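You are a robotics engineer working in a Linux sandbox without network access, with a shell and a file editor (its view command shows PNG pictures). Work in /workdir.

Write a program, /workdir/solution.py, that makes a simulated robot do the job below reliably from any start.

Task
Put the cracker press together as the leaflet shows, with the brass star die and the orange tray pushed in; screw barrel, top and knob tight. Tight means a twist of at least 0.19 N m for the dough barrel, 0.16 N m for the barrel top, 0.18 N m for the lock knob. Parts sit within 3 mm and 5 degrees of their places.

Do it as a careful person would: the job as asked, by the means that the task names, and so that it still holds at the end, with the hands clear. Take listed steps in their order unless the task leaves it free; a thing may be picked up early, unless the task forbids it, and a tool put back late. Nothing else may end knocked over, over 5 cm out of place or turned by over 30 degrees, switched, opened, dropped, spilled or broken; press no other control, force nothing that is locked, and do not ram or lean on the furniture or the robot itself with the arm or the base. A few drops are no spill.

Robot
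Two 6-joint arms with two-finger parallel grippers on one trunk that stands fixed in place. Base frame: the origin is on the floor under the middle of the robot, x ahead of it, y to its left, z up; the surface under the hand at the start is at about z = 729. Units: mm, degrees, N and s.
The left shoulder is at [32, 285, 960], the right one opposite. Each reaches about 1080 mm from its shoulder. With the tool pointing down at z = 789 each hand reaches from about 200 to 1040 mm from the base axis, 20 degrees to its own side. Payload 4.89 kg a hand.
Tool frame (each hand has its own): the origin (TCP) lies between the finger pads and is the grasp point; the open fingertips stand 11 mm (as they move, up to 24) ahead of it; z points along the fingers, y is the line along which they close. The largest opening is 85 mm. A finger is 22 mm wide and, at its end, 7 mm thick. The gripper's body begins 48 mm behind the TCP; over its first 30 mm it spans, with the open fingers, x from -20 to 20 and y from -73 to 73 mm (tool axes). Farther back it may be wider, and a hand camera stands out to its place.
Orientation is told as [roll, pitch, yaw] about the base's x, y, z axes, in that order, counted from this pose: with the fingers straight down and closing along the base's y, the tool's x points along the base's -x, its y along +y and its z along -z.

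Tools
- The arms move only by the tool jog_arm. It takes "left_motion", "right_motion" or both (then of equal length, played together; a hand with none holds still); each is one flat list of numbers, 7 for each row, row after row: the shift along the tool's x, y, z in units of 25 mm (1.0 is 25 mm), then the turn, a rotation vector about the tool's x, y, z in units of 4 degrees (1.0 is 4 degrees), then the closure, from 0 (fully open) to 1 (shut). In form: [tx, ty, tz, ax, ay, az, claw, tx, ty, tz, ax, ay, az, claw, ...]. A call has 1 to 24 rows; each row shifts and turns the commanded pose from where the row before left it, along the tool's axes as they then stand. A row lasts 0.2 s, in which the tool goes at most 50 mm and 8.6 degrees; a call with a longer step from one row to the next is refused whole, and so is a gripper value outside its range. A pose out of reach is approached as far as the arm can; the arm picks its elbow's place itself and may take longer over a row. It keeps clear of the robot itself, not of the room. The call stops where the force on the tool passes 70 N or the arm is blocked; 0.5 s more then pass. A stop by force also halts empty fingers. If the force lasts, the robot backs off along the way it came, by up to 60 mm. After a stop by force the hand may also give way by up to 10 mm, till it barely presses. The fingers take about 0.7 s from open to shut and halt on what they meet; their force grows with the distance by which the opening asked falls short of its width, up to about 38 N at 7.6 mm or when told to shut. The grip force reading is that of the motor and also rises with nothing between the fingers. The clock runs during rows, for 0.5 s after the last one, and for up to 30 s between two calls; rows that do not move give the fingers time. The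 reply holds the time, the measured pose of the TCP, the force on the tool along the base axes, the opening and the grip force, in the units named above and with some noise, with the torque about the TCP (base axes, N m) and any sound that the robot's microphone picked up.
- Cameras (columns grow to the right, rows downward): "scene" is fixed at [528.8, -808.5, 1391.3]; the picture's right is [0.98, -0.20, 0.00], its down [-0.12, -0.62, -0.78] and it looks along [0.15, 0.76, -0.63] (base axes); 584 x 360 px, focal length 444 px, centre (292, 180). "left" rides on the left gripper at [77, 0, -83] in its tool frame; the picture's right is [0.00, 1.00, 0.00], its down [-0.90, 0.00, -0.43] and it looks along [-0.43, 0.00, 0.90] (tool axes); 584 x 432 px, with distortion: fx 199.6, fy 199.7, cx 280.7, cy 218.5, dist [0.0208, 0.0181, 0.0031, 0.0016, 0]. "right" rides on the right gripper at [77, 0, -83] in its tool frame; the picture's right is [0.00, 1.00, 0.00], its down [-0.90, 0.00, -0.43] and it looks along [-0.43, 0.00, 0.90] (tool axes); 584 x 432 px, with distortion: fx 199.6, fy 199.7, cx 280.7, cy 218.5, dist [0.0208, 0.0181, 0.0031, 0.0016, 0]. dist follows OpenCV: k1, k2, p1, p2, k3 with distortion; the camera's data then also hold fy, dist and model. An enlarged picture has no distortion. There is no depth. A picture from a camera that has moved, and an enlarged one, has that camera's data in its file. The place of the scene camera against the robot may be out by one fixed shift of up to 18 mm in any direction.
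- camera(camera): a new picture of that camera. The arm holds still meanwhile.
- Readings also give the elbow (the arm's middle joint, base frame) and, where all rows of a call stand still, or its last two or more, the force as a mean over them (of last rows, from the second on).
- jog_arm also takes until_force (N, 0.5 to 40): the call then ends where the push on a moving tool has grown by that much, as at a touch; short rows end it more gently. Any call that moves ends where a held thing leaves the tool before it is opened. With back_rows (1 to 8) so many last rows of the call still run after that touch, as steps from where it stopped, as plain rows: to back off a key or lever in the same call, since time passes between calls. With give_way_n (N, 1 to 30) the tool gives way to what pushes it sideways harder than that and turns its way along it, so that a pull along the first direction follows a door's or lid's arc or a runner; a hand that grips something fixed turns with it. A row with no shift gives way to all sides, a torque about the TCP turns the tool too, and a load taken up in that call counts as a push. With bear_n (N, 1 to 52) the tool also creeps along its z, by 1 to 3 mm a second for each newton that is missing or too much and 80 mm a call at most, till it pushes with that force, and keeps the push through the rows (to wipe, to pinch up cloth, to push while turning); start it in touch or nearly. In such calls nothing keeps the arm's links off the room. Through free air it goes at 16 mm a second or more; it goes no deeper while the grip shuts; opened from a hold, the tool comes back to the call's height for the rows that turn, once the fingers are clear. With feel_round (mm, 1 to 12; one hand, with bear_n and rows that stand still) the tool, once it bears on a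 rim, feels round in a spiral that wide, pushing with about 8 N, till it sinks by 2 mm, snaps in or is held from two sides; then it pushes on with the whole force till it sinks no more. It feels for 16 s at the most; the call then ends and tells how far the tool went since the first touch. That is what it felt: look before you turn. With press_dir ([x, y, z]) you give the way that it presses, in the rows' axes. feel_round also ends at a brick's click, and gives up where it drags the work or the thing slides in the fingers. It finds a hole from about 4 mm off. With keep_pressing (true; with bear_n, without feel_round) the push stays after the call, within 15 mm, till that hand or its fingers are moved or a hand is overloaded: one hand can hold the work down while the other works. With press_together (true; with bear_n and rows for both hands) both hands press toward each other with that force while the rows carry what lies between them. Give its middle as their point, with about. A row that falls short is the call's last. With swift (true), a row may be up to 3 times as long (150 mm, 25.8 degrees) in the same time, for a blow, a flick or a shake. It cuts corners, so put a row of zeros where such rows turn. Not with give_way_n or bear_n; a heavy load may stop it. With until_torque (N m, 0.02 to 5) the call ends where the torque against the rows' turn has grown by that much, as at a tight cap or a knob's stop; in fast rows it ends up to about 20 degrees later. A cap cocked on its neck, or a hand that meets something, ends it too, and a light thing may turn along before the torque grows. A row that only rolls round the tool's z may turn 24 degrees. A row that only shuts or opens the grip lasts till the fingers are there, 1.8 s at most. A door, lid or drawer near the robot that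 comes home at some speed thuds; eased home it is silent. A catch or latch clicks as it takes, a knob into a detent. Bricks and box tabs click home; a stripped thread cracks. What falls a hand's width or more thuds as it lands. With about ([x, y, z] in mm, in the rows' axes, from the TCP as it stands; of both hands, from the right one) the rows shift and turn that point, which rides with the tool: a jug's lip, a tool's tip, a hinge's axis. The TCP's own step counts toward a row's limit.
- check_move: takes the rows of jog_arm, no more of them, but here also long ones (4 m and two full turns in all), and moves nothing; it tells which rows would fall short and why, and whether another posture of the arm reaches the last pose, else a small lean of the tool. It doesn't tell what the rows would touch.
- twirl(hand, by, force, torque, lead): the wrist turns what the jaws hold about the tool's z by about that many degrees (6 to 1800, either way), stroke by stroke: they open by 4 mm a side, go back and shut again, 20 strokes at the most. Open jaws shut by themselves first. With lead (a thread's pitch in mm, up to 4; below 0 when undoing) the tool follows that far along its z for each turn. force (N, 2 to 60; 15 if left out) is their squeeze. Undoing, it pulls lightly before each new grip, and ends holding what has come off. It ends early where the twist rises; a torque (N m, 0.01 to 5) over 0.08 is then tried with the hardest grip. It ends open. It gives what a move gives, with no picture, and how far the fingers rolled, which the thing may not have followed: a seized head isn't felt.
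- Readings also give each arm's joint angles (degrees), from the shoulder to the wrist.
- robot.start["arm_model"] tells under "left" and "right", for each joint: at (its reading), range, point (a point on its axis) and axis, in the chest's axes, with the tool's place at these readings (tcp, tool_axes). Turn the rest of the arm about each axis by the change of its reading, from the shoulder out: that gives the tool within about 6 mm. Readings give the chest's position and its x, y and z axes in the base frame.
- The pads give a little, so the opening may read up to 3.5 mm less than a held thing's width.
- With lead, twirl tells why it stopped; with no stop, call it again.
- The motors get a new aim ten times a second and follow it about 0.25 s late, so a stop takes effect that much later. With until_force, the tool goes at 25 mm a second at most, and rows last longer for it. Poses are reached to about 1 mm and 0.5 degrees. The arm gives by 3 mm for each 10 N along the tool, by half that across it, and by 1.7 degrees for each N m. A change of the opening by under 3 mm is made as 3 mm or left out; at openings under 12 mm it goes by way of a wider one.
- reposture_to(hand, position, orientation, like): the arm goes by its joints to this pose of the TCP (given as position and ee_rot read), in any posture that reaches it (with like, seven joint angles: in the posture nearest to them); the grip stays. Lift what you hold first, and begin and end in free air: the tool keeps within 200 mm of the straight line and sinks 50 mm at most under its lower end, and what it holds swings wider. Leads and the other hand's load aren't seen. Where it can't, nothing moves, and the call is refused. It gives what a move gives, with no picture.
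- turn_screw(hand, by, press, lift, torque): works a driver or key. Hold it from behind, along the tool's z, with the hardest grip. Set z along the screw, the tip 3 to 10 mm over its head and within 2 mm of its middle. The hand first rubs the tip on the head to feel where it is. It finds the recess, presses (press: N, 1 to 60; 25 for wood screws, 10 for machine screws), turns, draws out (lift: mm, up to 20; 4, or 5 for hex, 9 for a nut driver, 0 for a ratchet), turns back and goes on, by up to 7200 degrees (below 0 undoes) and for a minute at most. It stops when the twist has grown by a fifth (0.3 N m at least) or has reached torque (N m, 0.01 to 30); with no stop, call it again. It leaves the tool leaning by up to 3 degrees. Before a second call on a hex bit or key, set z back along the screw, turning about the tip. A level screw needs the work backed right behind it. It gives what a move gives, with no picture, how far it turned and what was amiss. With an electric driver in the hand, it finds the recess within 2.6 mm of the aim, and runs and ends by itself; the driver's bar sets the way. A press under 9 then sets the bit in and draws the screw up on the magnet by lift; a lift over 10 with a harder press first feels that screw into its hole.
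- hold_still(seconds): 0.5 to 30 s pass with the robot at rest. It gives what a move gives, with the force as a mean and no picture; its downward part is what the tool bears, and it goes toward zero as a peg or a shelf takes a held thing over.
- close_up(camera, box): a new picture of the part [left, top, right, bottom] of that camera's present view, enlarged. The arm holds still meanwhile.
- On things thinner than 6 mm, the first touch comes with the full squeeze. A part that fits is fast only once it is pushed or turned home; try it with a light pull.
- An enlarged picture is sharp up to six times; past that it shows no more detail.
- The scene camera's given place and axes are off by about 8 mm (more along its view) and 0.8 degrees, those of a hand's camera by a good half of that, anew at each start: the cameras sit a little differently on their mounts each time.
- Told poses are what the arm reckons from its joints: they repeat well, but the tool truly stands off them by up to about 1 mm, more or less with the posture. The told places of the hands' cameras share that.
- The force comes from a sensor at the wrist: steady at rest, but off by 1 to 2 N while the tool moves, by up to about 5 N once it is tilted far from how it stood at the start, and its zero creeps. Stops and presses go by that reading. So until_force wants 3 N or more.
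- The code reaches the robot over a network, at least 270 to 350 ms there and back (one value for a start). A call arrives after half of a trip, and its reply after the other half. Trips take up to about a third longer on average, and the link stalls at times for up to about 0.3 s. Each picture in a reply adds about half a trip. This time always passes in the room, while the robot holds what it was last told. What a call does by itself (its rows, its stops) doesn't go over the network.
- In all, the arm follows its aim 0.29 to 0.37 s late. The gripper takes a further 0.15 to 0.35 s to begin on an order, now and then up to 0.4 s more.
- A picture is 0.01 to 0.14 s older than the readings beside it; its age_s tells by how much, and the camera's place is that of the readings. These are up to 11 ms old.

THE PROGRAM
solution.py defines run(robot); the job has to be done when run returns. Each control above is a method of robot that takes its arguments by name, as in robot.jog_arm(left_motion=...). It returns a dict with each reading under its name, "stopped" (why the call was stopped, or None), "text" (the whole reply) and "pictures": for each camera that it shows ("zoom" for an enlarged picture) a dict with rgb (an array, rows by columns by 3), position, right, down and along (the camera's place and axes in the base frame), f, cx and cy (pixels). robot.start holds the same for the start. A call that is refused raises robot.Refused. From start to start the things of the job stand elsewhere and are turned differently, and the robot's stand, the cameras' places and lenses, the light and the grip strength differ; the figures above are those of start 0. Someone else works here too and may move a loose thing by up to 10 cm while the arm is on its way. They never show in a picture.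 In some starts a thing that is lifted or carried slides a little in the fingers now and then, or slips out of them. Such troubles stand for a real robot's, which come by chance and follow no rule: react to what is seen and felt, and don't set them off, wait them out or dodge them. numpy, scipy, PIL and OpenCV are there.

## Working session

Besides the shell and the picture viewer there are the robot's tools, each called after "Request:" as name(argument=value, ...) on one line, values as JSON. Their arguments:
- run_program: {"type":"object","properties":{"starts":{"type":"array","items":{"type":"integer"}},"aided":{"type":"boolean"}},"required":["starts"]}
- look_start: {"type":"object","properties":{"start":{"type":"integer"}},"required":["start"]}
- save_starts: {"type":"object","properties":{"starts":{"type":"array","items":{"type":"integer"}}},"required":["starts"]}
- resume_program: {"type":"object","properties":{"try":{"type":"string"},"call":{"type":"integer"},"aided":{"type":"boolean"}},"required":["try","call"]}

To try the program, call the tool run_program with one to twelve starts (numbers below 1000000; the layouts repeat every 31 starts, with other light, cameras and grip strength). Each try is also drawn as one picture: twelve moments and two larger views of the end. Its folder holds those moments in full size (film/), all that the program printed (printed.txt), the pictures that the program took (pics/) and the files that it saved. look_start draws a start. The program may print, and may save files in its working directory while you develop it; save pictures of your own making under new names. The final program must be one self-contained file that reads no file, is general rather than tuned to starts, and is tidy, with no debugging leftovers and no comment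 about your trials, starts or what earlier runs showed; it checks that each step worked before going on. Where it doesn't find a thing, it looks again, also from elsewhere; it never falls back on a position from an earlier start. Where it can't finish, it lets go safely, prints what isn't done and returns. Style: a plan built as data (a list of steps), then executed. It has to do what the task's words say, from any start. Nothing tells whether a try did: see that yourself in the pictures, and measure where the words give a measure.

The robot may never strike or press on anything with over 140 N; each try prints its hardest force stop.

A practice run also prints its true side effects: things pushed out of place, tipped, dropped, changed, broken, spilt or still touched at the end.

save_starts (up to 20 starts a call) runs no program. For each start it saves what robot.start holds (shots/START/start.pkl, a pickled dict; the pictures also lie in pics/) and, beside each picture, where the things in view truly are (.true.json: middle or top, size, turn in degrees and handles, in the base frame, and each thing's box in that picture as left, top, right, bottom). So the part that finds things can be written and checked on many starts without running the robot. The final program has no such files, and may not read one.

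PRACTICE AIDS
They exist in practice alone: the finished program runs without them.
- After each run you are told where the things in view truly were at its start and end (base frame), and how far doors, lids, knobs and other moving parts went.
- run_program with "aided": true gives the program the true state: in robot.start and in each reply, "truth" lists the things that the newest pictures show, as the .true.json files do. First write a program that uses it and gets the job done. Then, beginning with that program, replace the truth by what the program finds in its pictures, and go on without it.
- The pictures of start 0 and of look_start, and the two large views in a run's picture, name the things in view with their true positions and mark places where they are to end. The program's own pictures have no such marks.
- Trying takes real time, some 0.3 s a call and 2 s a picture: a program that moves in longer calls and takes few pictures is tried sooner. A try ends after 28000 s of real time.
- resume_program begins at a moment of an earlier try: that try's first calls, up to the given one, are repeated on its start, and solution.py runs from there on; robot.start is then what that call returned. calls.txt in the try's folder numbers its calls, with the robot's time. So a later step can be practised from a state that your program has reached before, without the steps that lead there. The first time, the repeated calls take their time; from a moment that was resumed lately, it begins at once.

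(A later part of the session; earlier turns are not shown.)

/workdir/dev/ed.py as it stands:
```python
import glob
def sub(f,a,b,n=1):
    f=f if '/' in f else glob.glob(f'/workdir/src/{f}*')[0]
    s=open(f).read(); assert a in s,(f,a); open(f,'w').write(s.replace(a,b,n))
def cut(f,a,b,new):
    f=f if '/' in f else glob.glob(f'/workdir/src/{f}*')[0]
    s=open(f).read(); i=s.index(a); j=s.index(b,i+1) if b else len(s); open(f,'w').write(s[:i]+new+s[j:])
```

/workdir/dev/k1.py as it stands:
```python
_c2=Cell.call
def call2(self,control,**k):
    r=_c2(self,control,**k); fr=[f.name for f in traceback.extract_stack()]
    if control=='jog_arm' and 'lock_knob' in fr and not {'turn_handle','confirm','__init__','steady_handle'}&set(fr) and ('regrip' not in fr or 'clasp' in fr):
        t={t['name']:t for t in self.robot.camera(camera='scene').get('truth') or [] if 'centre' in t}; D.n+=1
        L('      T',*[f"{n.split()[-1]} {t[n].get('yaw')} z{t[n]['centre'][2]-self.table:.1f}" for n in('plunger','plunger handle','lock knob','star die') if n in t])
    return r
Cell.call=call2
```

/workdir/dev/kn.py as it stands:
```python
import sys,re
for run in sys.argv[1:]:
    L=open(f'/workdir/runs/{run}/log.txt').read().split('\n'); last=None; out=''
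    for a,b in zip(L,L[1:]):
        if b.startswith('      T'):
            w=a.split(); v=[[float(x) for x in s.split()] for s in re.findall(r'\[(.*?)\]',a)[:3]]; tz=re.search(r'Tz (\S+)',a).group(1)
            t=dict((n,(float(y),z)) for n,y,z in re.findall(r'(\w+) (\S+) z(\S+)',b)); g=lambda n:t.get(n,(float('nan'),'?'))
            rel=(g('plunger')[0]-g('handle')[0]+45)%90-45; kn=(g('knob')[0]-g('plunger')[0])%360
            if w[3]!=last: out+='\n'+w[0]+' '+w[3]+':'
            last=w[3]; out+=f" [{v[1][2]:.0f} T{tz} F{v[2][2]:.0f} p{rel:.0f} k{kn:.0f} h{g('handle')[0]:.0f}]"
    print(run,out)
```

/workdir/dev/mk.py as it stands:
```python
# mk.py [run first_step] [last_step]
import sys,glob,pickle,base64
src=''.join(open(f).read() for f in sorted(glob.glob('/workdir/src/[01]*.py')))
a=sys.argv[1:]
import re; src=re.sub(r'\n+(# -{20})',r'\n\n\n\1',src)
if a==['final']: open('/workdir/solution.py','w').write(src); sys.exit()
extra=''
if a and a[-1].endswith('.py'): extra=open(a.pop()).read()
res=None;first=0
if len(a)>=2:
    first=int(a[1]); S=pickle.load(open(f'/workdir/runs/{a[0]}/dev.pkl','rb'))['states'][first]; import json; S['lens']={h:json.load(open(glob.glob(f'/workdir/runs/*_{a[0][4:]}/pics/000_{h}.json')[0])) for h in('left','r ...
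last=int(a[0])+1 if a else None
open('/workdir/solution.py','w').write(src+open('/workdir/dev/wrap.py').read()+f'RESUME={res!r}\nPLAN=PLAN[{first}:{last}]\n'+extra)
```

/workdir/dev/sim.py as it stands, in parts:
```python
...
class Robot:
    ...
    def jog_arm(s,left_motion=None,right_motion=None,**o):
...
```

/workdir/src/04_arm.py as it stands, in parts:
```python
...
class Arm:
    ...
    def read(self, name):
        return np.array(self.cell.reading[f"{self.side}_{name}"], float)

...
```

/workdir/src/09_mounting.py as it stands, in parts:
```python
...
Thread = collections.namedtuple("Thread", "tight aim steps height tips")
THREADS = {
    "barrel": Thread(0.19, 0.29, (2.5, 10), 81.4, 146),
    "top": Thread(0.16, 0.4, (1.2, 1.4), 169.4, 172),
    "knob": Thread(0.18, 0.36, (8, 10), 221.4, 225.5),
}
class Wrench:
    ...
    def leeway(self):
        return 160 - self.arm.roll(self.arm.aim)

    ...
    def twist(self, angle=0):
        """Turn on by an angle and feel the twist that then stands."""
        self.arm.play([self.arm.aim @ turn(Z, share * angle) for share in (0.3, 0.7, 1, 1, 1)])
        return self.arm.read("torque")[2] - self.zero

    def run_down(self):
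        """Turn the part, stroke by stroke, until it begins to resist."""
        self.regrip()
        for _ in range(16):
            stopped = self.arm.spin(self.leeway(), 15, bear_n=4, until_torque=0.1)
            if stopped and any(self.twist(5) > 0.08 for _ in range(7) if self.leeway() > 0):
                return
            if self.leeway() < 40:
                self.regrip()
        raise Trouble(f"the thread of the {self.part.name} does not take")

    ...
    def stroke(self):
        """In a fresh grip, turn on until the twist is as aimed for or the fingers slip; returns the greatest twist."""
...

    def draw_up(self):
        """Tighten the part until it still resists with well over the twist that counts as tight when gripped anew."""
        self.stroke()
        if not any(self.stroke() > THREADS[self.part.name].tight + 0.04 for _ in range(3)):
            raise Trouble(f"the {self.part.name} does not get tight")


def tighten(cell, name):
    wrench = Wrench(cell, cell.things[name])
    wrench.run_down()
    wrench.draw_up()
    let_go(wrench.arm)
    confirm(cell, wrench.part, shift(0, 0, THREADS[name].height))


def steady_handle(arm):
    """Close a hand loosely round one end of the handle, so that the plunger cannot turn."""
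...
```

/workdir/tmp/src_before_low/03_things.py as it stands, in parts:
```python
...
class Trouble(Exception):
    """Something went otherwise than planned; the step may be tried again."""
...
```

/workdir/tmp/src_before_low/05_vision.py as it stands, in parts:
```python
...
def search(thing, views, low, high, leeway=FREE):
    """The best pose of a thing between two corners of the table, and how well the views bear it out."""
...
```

```bash
cd /workdir && grep -c heard runs/066_start243/log.txt; grep heard runs/066_start243/log.txt | cut -c1-200 | tail -3; awk '$1>=725 && $1<=765' runs/066_start243/log.txt | sed 's/  */ /g' | cut -c1-130; grep -h 'crack' runs/*/log.txt runs/*/printed.txt | head -5 | cut -c1-200
```

```text
0
725 1847s r twist.call2 5 [793.9 -19.5 249. ] [ 0. -0.2 129.2] F [ 0.2 -0.1 0.8] Tz 0.19 w 27.2 
727 1849s r twist.call2 5 [793.9 -19.6 249. ] [ 0. -0.2 121.4] F [-1.2 0.2 1. ] Tz 0.22 w 27.2 
729 1852s r twist.call2 5 [793.9 -19.6 249. ] [ 0.1 -0.1 113.4] F [-0.7 0. 0.9] Tz 0.25 w 27.2 
731 1854s r twist.call2 5 [793.8 -19.6 249. ] [ 0.1 -0.1 105.4] F [-1.6 0. 1. ] Tz 0.27 w 27.2 
733 1857s r twist.call2 5 [793.6 -19.6 249. ] [ 0. -0.1 97.5] F [-0.5 0.1 0.4] Tz 0.29 w 27.2 
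735 1860s r twist.call2 5 [793.6 -19.2 249. ] [ 0.2 0.1 89.4] F [-0.1 -0.2 1.6] Tz 0.26 w 27.5 
737 1862s r twist.call2 5 [793.6 -19.1 248.9] [ 0.1 0.1 81.2] F [-0.2 0.2 0.6] Tz 0.2 w 28.0 
739 1864s r grip.call2 1 [793.6 -19.1 248.9] [ 0.1 0.1 81. ] F [-0.2 0.1 0.1] Tz 0.0 w 40.0 
740 1866s r spin.call2 5 [793.6 -19.1 248.9] [ 0.2 0.1 179.2] F [ 0.5 -0.2 0.1] Tz 0.0 w 40.0 
741 1868s r glide.call2 5 [793.6 -19.1 248.9] [ 0.2 0.1 179.1] F [ 0.5 -0.2 0.1] Tz 0.01 w 40.0 
742 1870s r twist.call2 5 [793.6 -19.1 248.9] [ 0.2 0.1 179.1] F [ 0.6 -0.1 0. ] Tz 0.0 w 40.0 
743 1872s r grip.call2 1 [793.6 -19.1 249. ] [ 0.2 0.1 179.1] F [ 0.8 -0.2 0.1] Tz 0.01 w 28.0 
745 1875s r twist.call2 5 [793.4 -19.3 248.8] [ 0.2 0.1 176.9] F [ 0. -0.4 0.4] Tz 0.12 w 28.0 
747 1877s r twist.call2 5 [794. -19.2 248.8] [ 0.2 0.1 169. ] F [ 1.8 -0.5 1.7] Tz 0.12 w 28.0 
749 1880s r twist.call2 5 [794.1 -19.3 248.7] [ 0.2 0. 160.8] F [ 0.4 -0.3 1.1] Tz 0.05 w 27.5 
751 1882s r twist.call2 5 [794.1 -19.5 248.8] [ 0.2 0. 153. ] F [ 1.2 -0.6 0.4] Tz 0.18 w 27.2 
753 1885s r twist.call2 5 [794. -19.2 248.8] [ 0.3 0.1 145. ] F [-0.9 -2.2 0.5] Tz 0.17 w 27.2 
755 1888s r twist.call2 5 [794.1 -19.2 248.7] [ 0.3 -0.1 137. ] F [-0.7 -2.1 0.8] Tz 0.19 w 27.2 
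757 1890s r twist.call2 5 [794. -19.6 248.8] [ 0.3 -0.1 129.1] F [-0.4 -0.8 0.4] Tz 0.2 w 27.5 
759 1893s r twist.call2 5 [793.8 -19.1 248.7] [ 0.1 0. 121. ] F [ 0.1 -0.7 0.7] Tz 0.17 w 28.0 
761 1896s r twist.call2 5 [793.7 -19.2 248.8] [ 0.1 0. 113. ] F [0. 0.4 0.2] Tz 0.11 w 27.5 
763 1898s r twist.call2 5 [793.7 -19.1 248.8] [ 0. 0. 104.9] F [ 0. -0.5 0.9] Tz 0.14 w 27.2 
765 1901s r twist.call2 5 [793.6 -19. 248.8] [ 0. 0. 97.2] F [0.3 0.1 0.4] Tz 0.23 w 27.5 
```

```bash
cd /workdir && python - <<'EOF'
import glob,re
for f in sorted(glob.glob('/workdir/runs/05[3-6]*/log.txt')):
    step=None; cur=[]; out=[]
    for l in open(f):
        if l.startswith('== '): step=int(l.split()[1])
        if 'draw_up.twist' in l: cur.append(f"{100*float(re.search(r'Tz (\S+)',l).group(1)):.0f}")
        elif cur and step==11: out.append(cur); cur=[]
        else: cur=[]
    if out: print(f.split('start')[1][:-8],len(out[0]),' / '.join(' '.join(c) for c in out[1:]))
EOF
cat > solution.py <<'EOF'
def run(robot):
    c=1-18.5/85; h='right'
    def look(tag,r):
        t={t['name']:t for t in robot.camera(camera='scene')['truth'] if 'centre' in t}
        p,ha,k=[t[n]['yaw'] for n in('plunger','plunger handle','lock knob')]
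        print(f"[{tag}T{r[h+'_torque'][2]} w{r[h+'_width']} p{(p-ha+45)%90-45:.0f} k{(k-p+100)%360-100:.0f}]",end=' ')
    def spin(a,n,c=c,**o): look('',robot.jog_arm(**{h+'_motion':[0,0,0,0,0,a/n/4,c]*n+[0,0,0,0,0,0,c]*2},**o))
    def regrip(a,c=c):
        robot.jog_arm(right_motion=[0,0,0,0,0,0,.52]); robot.jog_arm(right_motion=[0,0,0,0,0,-a/24,.52]*6+[0,0,0,0,0,0,.52]*10); print(); look('re ',robot.jog_arm(right_motion=[0,0,0,0,0,0,c]))
    look('start ',robot.start)
    for n,cc in (20,c),(40,c),(40,1),(40,1):
        regrip(n,cc)
        for _ in range(8): spin(5,3,cc)
EOF
```

```text
10 6 7 6 10 13 14 16 19 19 21 24 27 27 29 31 32 35 36 36 33 27
22 20 8 9 10 12 12 15 14 20 22 13 21 23 25 27 28 31 31 28 19 8
26 7 9 8 9 12 12 14 16 19 10 20 22 22 23 22 29 32 32 36 36 38
27 12 15 14 16 19 21 22 23 24 24 29 31 33 36 36 26 29 37 40 42 46
28 7 12 12 14 18 20 8 20 20 22 25 24 31 29 30 36 34 37 40 41 44
29 7 9 10 10 14 13 16 19 20 21 24 26 25 28 26 33 33 35 40 43
217 20 9 9 10 13 9 17 17 19 22 22 23 26 30 30 32 32 32 36 33 24
218 20 0 -2 -3 -3 -3 -3 1 -1 0 -2 0 -2 -3 -1 -1 -3 -3 -1 1 -1 / -1 -2 -3 -4 -5 -2 -3 -3 -1 -1 -4 -2 -5 -3 -3 -1 -2 -4 -3 0 / -2 -6 0 -5 -4 -3 -2 -3 0 -3 -1 -2 0 -3 -1 -3 -2 -2 -3 -2 / 11 15 13 9 -4 19 18 13 -4 6 6 6 10 10 13 14 15 14 17 20 / 14 20 23 26 25 23 16 0 20 25 16 0 17 25 13 -1 18 24 15 0
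219 20 7 12 13 14 17 19 19 18 21 23 27 29 30 32 33 33 26 17 12 34
221 6 13 12 14 17 17 21 22 23 25 29 30 32 34 37 37 41 42 43 49
222 20 13 13 15 16 14 17 22 24 26 24 26 31 33 31 25 16 21 35 28 22
224 6 13 12 11 15 17 18 18 21 22 23 25 30 33 34 35 33 42 43 46
226 6 7 10 9 12 16 15 18 21 22 24 27 27 29 33 30 33 36 39 37 38
228 20 17 20 11 26 34 36 38 29 18 23 40 29 17 25 38 29 15 21 38 27
229 7 12 11 11 15 11 16 19 19 19 22 23 24 28 30 31 33 37 35 38 42
230 7 15 11 16 16 18 20 22 21 24 15 26 27 29 33 32 35 39 41 42 41
231 20 11 12 16 17 10 18 18 21 23 25 27 29 27 31 33 35 27 16 20 34
232 7 15 14 17 18 19 19 23 24 26 27 30 33 34 37 34 19 34 39 39 42
233 6 14 15 15 16 17 18 21 24 25 26 28 28 31 32 34 36 40 37 39 46
234 7 11 12 11 14 15 18 19 18 22 21 23 27 29 32 32 33 35 39 41 43
235 8 17 15 15 18 20 23 24 25 26 30 29 32 36 38 39 35 25 28 40 42
```

Request:
resume_program(try="066_start243", call=738, aided=true)

```text
start 243: the program ran to its end; ended at 1979 s after 81 calls; force stops 0; side effects: press handle is still touched; press knob is still touched; picture: runs/067_start243/film.png
truly, at the start (base frame, mm): press stand middle [866.0, 5.0, 775.0], turned 153.0 degrees; catch tray middle [862.0, 303.0, 746.0], turned 40.0 degrees; star die middle [726.0, 169.0, 744.0], turned 0.0 degrees; plunger middle [821.0, 183.0, 803.0], turned -172.0 degrees; plunger handle middle [933.0, -160.0, 745.0], turned -177.0 degrees; dough barrel middle [961.0, -215.0, 759.0], turned 66.0 degrees; barrel top middle [677.0, -124.0, 747.0], turned 63.0 degrees; lock knob middle [852.0, -332.0, 741.0], turned 98.0 degrees; ribbon die middle [679.0, 275.0, 744.0], turned -68.0 degrees; press parts board middle [766.0, 225.0, 733.0], turned -93.0 degrees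; press parts board middle [804.0, -217.0, 733.0], turned -93.0 degrees
truly, at the end (base frame, mm): press stand middle [803.0, 0.0, 775.0], turned 155.0 degrees; catch tray middle [801.0, 0.0, 750.0], turned 155.0 degrees; plunger handle middle [793.0, -19.0, 942.0], turned -43.0 degrees; dough barrel middle [794.0, -18.0, 860.0], turned 5.0 degrees; barrel top middle [794.0, -18.0, 909.0], turned 178.0 degrees; lock knob middle [793.0, -19.0, 959.0], turned 160.0 degrees; press parts board middle [766.0, 225.0, 733.0], turned -93.0 degrees; press parts board middle [804.0, -217.0, 733.0], turned -94.0 degrees; ribbon die middle [679.0, 275.0, 744.0], turned -68.0 degrees; press leaflet middle [1120.0, -83.0, 862.0], turned -95.0 degrees
truly, parts that move: brown mailer left inner wall turns from 90 (shut) to 0 (open) degrees: 0 at the start, 0 to 0 on the way, 0 at the end; brown mailer left wall top turns from 90 (shut) to 0 (open) degrees: 0 at the start, 0 to 0 on the way, 0 at the end
[start T0.19 w28.0 p-5 k40] 
[re T0.01 w27.2 p-4 k40] [T0.2 w26.9 p-4 k40] [T0.26 w27.5 p-5 k39] [T0.22 w27.5 p-5 k39] [T0.18 w28.0 p-5 k39] [T0.14 w28.0 p-6 k39] [T0.06 w27.5 p-6 k39] [T0.16 w27.2 p-6 k39] [T0.24 w27.2 p-6 k39] 
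[re T0.0 w27.2 p-6 k39] [T0.14 w27.2 p-6 k39] [T0.27 w27.2 p-6 k39] [T0.27 w27.5 p-6 k37] [T0.23 w28.0 p-6 k37] [T0.17 w28.0 p-6 k37] [T0.13 w27.5 p-6 k37] [T0.05 w27.2 p-7 k37] [T0.19 w27.2 p-6 k36] 
[re T0.0 w27.5 p-6 k37] [T0.06 w27.2 p-7 k37] [T0.22 w27.2 p-6 k36] [T0.29 w27.2 p-6 k36] [T0.26 w27.5 p-7 k35] [T0.21 w28.0 p-7 k34] [T0.15 w28.0 p-6 k34] [T0.12 w27.5 p-7 k34] [T0.1 w27.2 p-7 k34] 
[re T-0.01 w27.5 p-7 k33] [T0.12 w27.5 p-7 k33] [T0.12 w27.2 p-7 k34] [T0.26 w27.2 p-7 k33] [T0.3 w27.5 p-8 k33] [T0.24 w27.5 p-7 k31] [T0.18 w28.0 p-7 k31] [T0.17 w28.0 p-8 k31] [T0.1 w27.5 p-7 k30]
```

```bash
cd /workdir && W=135 bash dev/lg 054_start218 11 | grep -v '#' | awk '/lift.glide/{n++} n==1' | awk 'NR<=10 || (NR>=24 && NR<=33) || /!!/' | head -24; cat runs/054_start218/printed.txt
```

```text
562 1479s l lift.glide 5 [777.2 122.9 250.7] [0. 0. 27.5] F [0.7 0.2 -3.1] Tz -0.03 w 27.2 
563 1483s l turn_handle.spin 15 [777.6 122.9 251.1] [-0.1 0. -15.5] F [0.3 -0.1 -3.7] Tz -0.04 w 27.2 0.12 
564 1485s l let_go.grip 1 [777.7 122.9 251.2] [-0.1 0. -15.5] F [-0.1 0.1 -2.5] Tz -0.04 w 40.4 
579 1526s l __init__.grip 1 [700.5 9.8 193.7] [31.3 28.4 -78.5] F [2.1 0.5 -3.5] Tz 0.09 w 40.4 
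580 1531s l __init__.travel 23 [777.7 123.1 294.] [0. -0.2 -82.6] F [0.5 0. -1.3] Tz -0.05 w 40.4 
582 1535s l __init__.spin 9 [777.3 122.9 293.9] [0. 0.1 97.5] F [-0.5 0.1 -1.5] Tz -0.05 w 40.4 
584 1539s l reach_for.glide 13 [777.4 122.8 248.9] [0. 0.1 97.5] F [0.4 0.6 -1.6] Tz -0.06 w 40.4 5 
585 1540s r steady_handle.grip 1 [429.6 -333.9 345.8] [0. 0.2 -0.4] F [-1.3 -1. -1.] Tz 0.01 w 37.6 
586 1546s r steady_handle.travel 23 [697.9 44.4 236.7] [0.7 -69.9 44.5] F [-3.8 0.1 1.7] Tz -0.3 w 37.6 
587 1550s r reach_for.glide 13 [731.9 77.4 220.5] [0.7 -69.9 44.4] F [-4.4 0.5 1.7] Tz -0.39 w 37.6 5 
screw the knob tight: the knob does not get tight
The press is assembled.
```

```bash
cd /workdir && python - <<'EOF'
import re
on=False; last=None; s=''
for l in open('/workdir/runs/054_start218/log.txt'):
    if l.startswith('== '): on=l.split()[1]=='11'
    if on and l.startswith('!!'): s+='\n'+l.strip()
    if on and re.search(r'draw_up.twist|lock_knob|run_down.spin|genexpr>.twist|steady_handle.grip',l):
        w=l.split(); v=[[float(x) for x in t.split()] for t in re.findall(r'\[(.*?)\]',l)[:3]]; tz=float(re.search(r'Tz (\S+)',l).group(1))
        if w[3]!=last: s+=f'\n{w[0]} {w[3]} z{v[0][2]} w{re.search(r" w (\S+)",l).group(1)}:'
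        last=w[3]; s+=f' {100*tz:.0f}' if 'twist' in l else f" [{v[1][2]:.0f} z{v[0][2]} T{tz}{'!'*('stopped' in l)}]"
        if 'heard' in l: s+=l[l.index('heard'):].strip()[:30]
print(s)
EOF
```

```text
585 steady_handle.grip z345.8 w37.6: [-0 z345.8 T0.01] [44 z220.5 T-0.38]
594 run_down.spin z246.6 w27.6: [-172 z246.6 T0.0] [-154 z244.7 T-0.06!]
601 <genexpr>.twist z244.7 w27.2: -4 -4 3
610 lock_knob.spin z250.7 w27.6: [107 z250.7 T-0.09] [97 z250.3 T-0.05]
612 carry_out.lock_knob z246.1 w27.6: [97 z246.1 T-0.05]
613 lock_knob.spin z244.6 w26.8: [27 z244.6 T-0.05!]
619 draw_up.twist z248.6 w27.2: -8 -4 -3 -4 -4 -1 -5 -3 -4 -3 -3 -3 -4 -5 -2 -2 -3 -4 -1 -3 0 -2 -3 -3 -3 -3 1 -1 0 -2 0 -2 -3 -1 -1 -3 -3 -1 1 -1 -1 -2 -3 -4 -5 -2 -3 -3 -1 -1 -4 -2 -5 -3 -3 -1 -2 -4 -3 0 -2 -6 0 -5 -4 -3 -2 -3 0 -3 -1 -2 0 -3 -1 -3 -2 -2 -3 -2
!! the knob does not get tight
740 steady_handle.grip z347.7 w37.6: [0 z347.7 T0.01] [43 z220.7 T-0.23]
749 run_down.spin z247.0 w27.6: [-173 z247.0 T-0.02] [-172 z245.1 T-0.01] [-130 z244.0 T-0.04!]
762 <genexpr>.twist z244.1 w27.2: -5 0 -2 4
772 lock_knob.spin z251.4 w27.2: [107 z251.4 T-0.08] [97 z251.7 T-0.05]
774 carry_out.lock_knob z247.1 w26.8: [97 z247.1 T-0.03]
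775 lock_knob.spin z246.4 w27.2: [5 z246.4 T-0.02] [1 z246.4 T-0.04!]
782 draw_up.twist z249.2 w27.2: 11 15 13 9 -4 19 18 13 -4 6 6 6 10 10 13 14 15 14 17 20 14 20 23 26 25 23 16 0 20 25 16 0 17 25 13 -1 18 24 15 0
```

```bash
cd /workdir && cat > /tmp/e.py <<'EOF'
exec(open('/workdir/dev/ed.py').read())
cut('09','    def draw_up(self):','\n\ndef tighten','''    def draw_up(self):
        """Tighten the part until, in two grips running, it resists with well over the twist that counts as tight."""
        firm = (self.stroke() > THREADS[self.part.name].tight + 0.04 for _ in range(5))
        if not any(map(all, itertools.pairwise(firm))):
            raise Trouble(f"the {self.part.name} does not get tight")
''')
sub('09','''            if stopped and any(self.twist(5) > 0.08 for _ in range(7) if self.leeway() > 0):''','''            if stopped and any(self.twist(5) > 0.08 and self.twist() > 0.07 for _ in range(7) if self.leeway() > 0):''')
sub('09','Thread(0.18, 0.36, (8, 10),','Thread(0.18, 0.36, (17, 17),')
EOF
python /tmp/e.py; python dev/mk.py 058_start243 11 11 dev/k1.py
```

```text
resume 058_start243 call 533
```

Request:
resume_program(try="058_start243", call=533, aided=true)

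```text
start 243: the program ran to its end; ended at 1941 s after 250 calls; force stops 0; side effects: none; picture: runs/068_start243/film.png
truly, at the start (base frame, mm): press stand middle [866.0, 5.0, 775.0], turned 153.0 degrees; catch tray middle [862.0, 303.0, 746.0], turned 40.0 degrees; star die middle [726.0, 169.0, 744.0], turned 0.0 degrees; plunger middle [821.0, 183.0, 803.0], turned -172.0 degrees; plunger handle middle [933.0, -160.0, 745.0], turned -177.0 degrees; dough barrel middle [961.0, -215.0, 759.0], turned 66.0 degrees; barrel top middle [677.0, -124.0, 747.0], turned 63.0 degrees; lock knob middle [852.0, -332.0, 741.0], turned 98.0 degrees; ribbon die middle [679.0, 275.0, 744.0], turned -68.0 degrees; press parts board middle [766.0, 225.0, 733.0], turned -93.0 degrees; press parts board middle [804.0, -217.0, 733.0], turned -93.0 degrees
truly, at the end (base frame, mm): press stand middle [803.0, 0.0, 775.0], turned 155.0 degrees; catch tray middle [801.0, 0.0, 750.0], turned 155.0 degrees; plunger middle [794.0, -18.0, 896.0], turned 139.0 degrees; plunger handle middle [794.0, -18.0, 942.0], turned -39.0 degrees; dough barrel middle [794.0, -18.0, 860.0], turned 5.0 degrees; barrel top middle [794.0, -18.0, 909.0], turned 178.0 degrees; lock knob middle [794.0, -18.0, 959.0], turned 177.0 degrees; ribbon die middle [679.0, 275.0, 744.0], turned -68.0 degrees
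truly, parts that move: brown mailer left inner wall turns from 90 (shut) to 0 (open) degrees: 0 at the start, 0 to 0 on the way, 0 at the end; brown mailer left wall top turns from 90 (shut) to 0 (open) degrees: 0 at the start, 0 to 0 on the way, 0 at the end
The press is assembled.
```

```bash
cd /workdir && python dev/kn.py $(ls runs | tail -1) | tail -21 | grep -v 'glide\|grip'; python dev/mk.py 054_start218 11 11 dev/k1.py
```

```text
641 spin.call2: [-57 T-0.01 F1 p-8 k151 h-36]
643 twist.call2: [-61 T0.1 F1 p-8 k151 h-40] [-62 T0.09 F1 p-8 k151 h-40]
655 spin.call2: [139 T-0.04 F-2 p7 k210 h-34] [129 T0.0 F-1 p3 k210 h-40]
659 lock_knob.call2: [129 T0.01 F7 p2 k210 h-39]
661 spin.call2: [73 T-0.01 F1 p2 k153 h-37]
669 twist.call2: [174 T0.14 F1 p2 k152 h-41] [168 T0.14 F1 p2 k150 h-41] [162 T0.07 F0 p2 k150 h-41] [156 T0.13 F0 p2 k150 h-41]
683 twist.call2: [174 T0.08 F0 p2 k145 h-41] [167 T0.08 F0 p2 k139 h-41] [162 T0.08 F1 p2 k133 h-41] [156 T0.1 F0 p2 k127 h-41]
697 twist.call2: [174 T0.12 F1 p1 k123 h-41] [167 T0.11 F1 p1 k117 h-41] [162 T0.12 F0 p1 k111 h-41] [156 T0.14 F0 p1 k105 h-41]
711 twist.call2: [177 T0.11 F1 p1 k105 h-41] [160 T0.15 F1 p1 k96 h-42] [143 T0.18 F-0 p1 k79 h-42] [126 T0.21 F1 p1 k63 h-42] [109 T0.27 F2 p1 k48 h-43] [92 T0.18 F0 p1 k42 h-42]
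729 twist.call2: [177 T0.13 F1 p0 k43 h-41] [160 T0.25 F1 p0 k42 h-42] [143 T0.09 F1 p0 k42 h-41] [126 T0.2 F1 p0 k41 h-42] [109 T0.04 F0 p0 k42 h-41] [92 T0.21 F2 p0 k40 h-42] [75 T0.09 F0 p0 k40 h-41] [58 T0.19 F1 p-1 k41 h-42] [41 T0.21 F1 p0 k40 h-43] [24 T0.14 F-0 p-1 k40 h-42] [7 T0.24 F2 p-1 k40 h-43] [-10 T0.09 F1 p-1 k39 h-41] [-27 T0.22 F0 p-1 k40 h-43] [-44 T0.05 F0 p-1 k39 h-41] [-61 T0.21 F1 p-1 k38 h-42] [-78 T0.12 F1 p-1 k38 h-41] [-95 T0.16 F1 p-1 k38 h-42] [-112 T0.22 F1 p-2 k39 h-42] [-129 T0.15 F2 p-1 k38 h-42] [-146 T0.24 F1 p-2 k39 h-43]
resume 054_start218 call 536
```

Request:
resume_program(try="054_start218", call=536, aided=true)

```text
start 218: the program ran to its end; ended at 1898 s after 249 calls; force stops 0; side effects: none; picture: runs/069_start218/film.png
truly, at the start (base frame, mm): press stand middle [917.0, 95.0, 778.0], turned 97.0 degrees; catch tray middle [903.0, 424.0, 749.0], turned -140.0 degrees; star die middle [927.0, 224.0, 738.0], turned 23.0 degrees; plunger middle [783.0, 300.0, 805.0], turned 82.0 degrees; plunger handle middle [695.0, -6.0, 746.0], turned 82.0 degrees; dough barrel middle [889.0, -215.0, 762.0], turned -96.0 degrees; barrel top middle [730.0, -144.0, 751.0], turned -122.0 degrees; lock knob middle [909.0, -96.0, 748.0], turned -22.0 degrees; brown mailer left inner wall middle [812.0, -426.0, 733.0], turned to 0.0 degrees (shut 90.0, open 0.0); ribbon die middle [717.0, 422.0, 746.0], turned -73.0 degrees; brown mailer left front ear middle [730.0, -494.0, 733.0], turned to -0.0 degrees (shut 90.0, open 0.0); brown mailer left wall top middle [814.0, -455.0, 733.0], turned to 0.0 degrees (shut 90.0, open 0.0); press parts board middle [802.0, -116.0, 736.0], turned -88.0 degrees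; press parts board middle [799.0, 365.0, 736.0], turned -98.0 degrees; brown mailer left outer wall middle [816.0, -485.0, 733.0], turned to 0.0 degrees (shut 90.0, open 0.0); brown mailer left back ear middle [903.0, -481.0, 733.0], turned to 0.0 degrees (shut 90.0, open 0.0)
truly, at the end (base frame, mm): press stand middle [787.0, 140.0, 778.0], turned 149.0 degrees; catch tray middle [786.0, 140.0, 753.0], turned 150.0 degrees; star die middle [777.0, 122.0, 826.0], turned -91.0 degrees; plunger middle [776.0, 123.0, 898.0], turned 43.0 degrees; plunger handle middle [777.0, 123.0, 945.0], turned -136.0 degrees; dough barrel middle [777.0, 123.0, 863.0], turned -162.0 degrees; barrel top middle [777.0, 123.0, 912.0], turned -86.0 degrees; lock knob middle [776.0, 123.0, 961.0], turned -170.0 degrees; ribbon die middle [717.0, 422.0, 746.0], turned -73.0 degrees
truly, parts that move: brown mailer left inner wall turns from 90 (shut) to 0 (open) degrees: 0 at the start, 0 to 0 on the way, 0 at the end; brown mailer left front ear turns from 90 (shut) to 0 (open) degrees: -0 at the start, -0 to -0 on the way, -0 at the end; brown mailer left wall top turns from 90 (shut) to 0 (open) degrees: 0 at the start, 0 to 0 on the way, 0 at the end; brown mailer left outer wall turns from 90 (shut) to 0 (open) degrees: 0 at the start, 0 to 0 on the way, 0 at the end; brown mailer left back ear turns from 90 (shut) to 0 (open) degrees: 0 at the start, 0 to 0 on the way, 0 at the end; brown mailer left lid wing turns from 90 (shut) to 0 (open) degrees: 0 at the start, 0 to 0 on the way, 0 at the end; brown mailer back wall turns from 90 (shut) to 0 (open) degrees: -0 at the start, -0 to -0 on the way, -0 at the end
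The press is assembled.
```

```bash
cd /workdir && python dev/kn.py $(ls runs | tail -1) | tail -21 | grep -v 'glide\|grip'
```

```text
652 spin.call2: [-107 T-0.06 F-2 p-8 k273 h-133]
654 twist.call2: [-111 T0.01 F-2 p-8 k272 h-137] [-116 T0.11 F-1 p-7 k270 h-139] [-116 T0.1 F-1 p-8 k270 h-138]
668 spin.call2: [107 T-0.08 F-3 p8 k329 h-132] [97 T-0.06 F-3 p3 k329 h-137]
672 lock_knob.call2: [97 T-0.05 F8 p3 k331 h-136]
674 spin.call2: [36 T-0.08 F-1 p2 k274 h-135]
682 twist.call2: [142 T0.11 F-1 p3 k271 h-139] [136 T0.13 F-2 p3 k265 h-139] [130 T0.1 F-2 p3 k265 h-139] [124 T0.06 F-2 p2 k266 h-138]
696 twist.call2: [142 T0.03 F-2 p3 k261 h-138] [135 T0.04 F-1 p2 k255 h-137] [130 T0.03 F-2 p3 k249 h-138] [123 T0.03 F-1 p3 k243 h-138]
710 twist.call2: [141 T0.04 F-2 p2 k238 h-138] [136 T0.11 F-2 p2 k232 h-138] [130 T0.08 F-2 p2 k226 h-138] [124 T0.1 F-1 p2 k221 h-138]
724 twist.call2: [145 T0.1 F-2 p1 k220 h-138] [128 T-0.01 F-1 p2 k211 h-138] [111 T0.11 F-2 p2 k204 h-139] [94 T0.17 F-2 p2 k188 h-140] [77 T0.22 F-2 p1 k173 h-140] [60 T0.19 F-2 p1 k157 h-140] [43 T0.18 F-2 p1 k148 h-139] [26 T0.11 F-2 p1 k148 h-138]
746 twist.call2: [145 T0.1 F-2 p1 k148 h-139] [128 T0.13 F-2 p1 k147 h-139] [111 T0.19 F-2 p1 k147 h-140] [94 T0.07 F-2 p0 k147 h-138] [77 T0.19 F-2 p0 k147 h-140] [60 T-0.02 F-1 p0 k147 h-137] [43 T0.15 F-2 p1 k147 h-140] [26 T-0.06 F-2 p0 k147 h-137] [9 T0.15 F-2 p0 k147 h-140] [-8 T0.1 F-2 p0 k146 h-139] [-25 T0.12 F-2 p-1 k147 h-139] [-42 T0.21 F-1 p-1 k147 h-140] [-59 T0.05 F-2 p-1 k147 h-139]
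```

```bash
cd /workdir && python dev/mk.py final && awk 'length>120' solution.py | head && wc -l solution.py && cp solution.py tmp/final_v3.py && python -m pyflakes solution.py; grep -n "open(\|pickle\|truth\|imwrite\|\.save" solution.py; diff tmp/final_v2.py solution.py | head -200
```

```text
1973 solution.py
1768c1768
<     "knob": Thread(0.18, 0.42, (8, 10), 221.4, 225.5),
---
>     "knob": Thread(0.18, 0.36, (17, 17), 221.4, 225.5),
1824c1824
<             if stopped and any(self.twist(5) > 0.08 for _ in range(7) if self.leeway() > 0):
---
>             if stopped and any(self.twist(5) > 0.08 and self.twist() > 0.07 for _ in range(7) if self.leeway() > 0):
1830,1833c1830,1832
<     def draw_up(self):
<         """Tighten the part until, in a fresh grip, it at once resists with well over the twist that counts as tight."""
<         thread = THREADS[self.part.name]
<         for fresh in range(4):
---
>     def bed_down(self):
>         """Seat the part by light turns, letting go after each, so that what it clamps is not dragged along."""
>         for _ in range(3):
1835,1840c1834,1854
<             twists = [self.twist(2.5)]
<             while len(twists) < 20 and twists[-1] < thread.aim:
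<                 twists.append(self.twist(np.clip(33 * (thread.tight + 0.1 - max(twists)), *thread.steps)))
<             if fresh and max(twists) > thread.tight + 0.04:
<                 return
<         raise Trouble(f"the {self.part.name} does not get tight")
---
>             for _ in range(4):
>                 if self.twist(6) > THREADS[self.part.name].tight:
>                     break
> 
>     def stroke(self):
>         """In a fresh grip, turn on until the twist is as aimed for or the fingers slip; returns the greatest twist."""
>         thread = THREADS[self.part.name]
>         self.regrip()
>         twist = most = self.twist(2.5)
>         for _ in range(19):
>             if twist >= thread.aim or most > max(1.4 * twist, thread.tight + 0.06):
>                 break
>             twist = self.twist(np.clip(33 * (thread.tight + 0.1 - most), *thread.steps))
>             most = max(most, twist)
>         return most
> 
>     def draw_up(self):
>         """Tighten the part until, in two grips running, it resists with well over the twist that counts as tight."""
>         firm = (self.stroke() > THREADS[self.part.name].tight + 0.04 for _ in range(5))
>         if not any(map(all, itertools.pairwise(firm))):
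>             raise Trouble(f"the {self.part.name} does not get tight")
1899a1914
>     wrench.bed_down()
python3.13: No module named pyflakes
```

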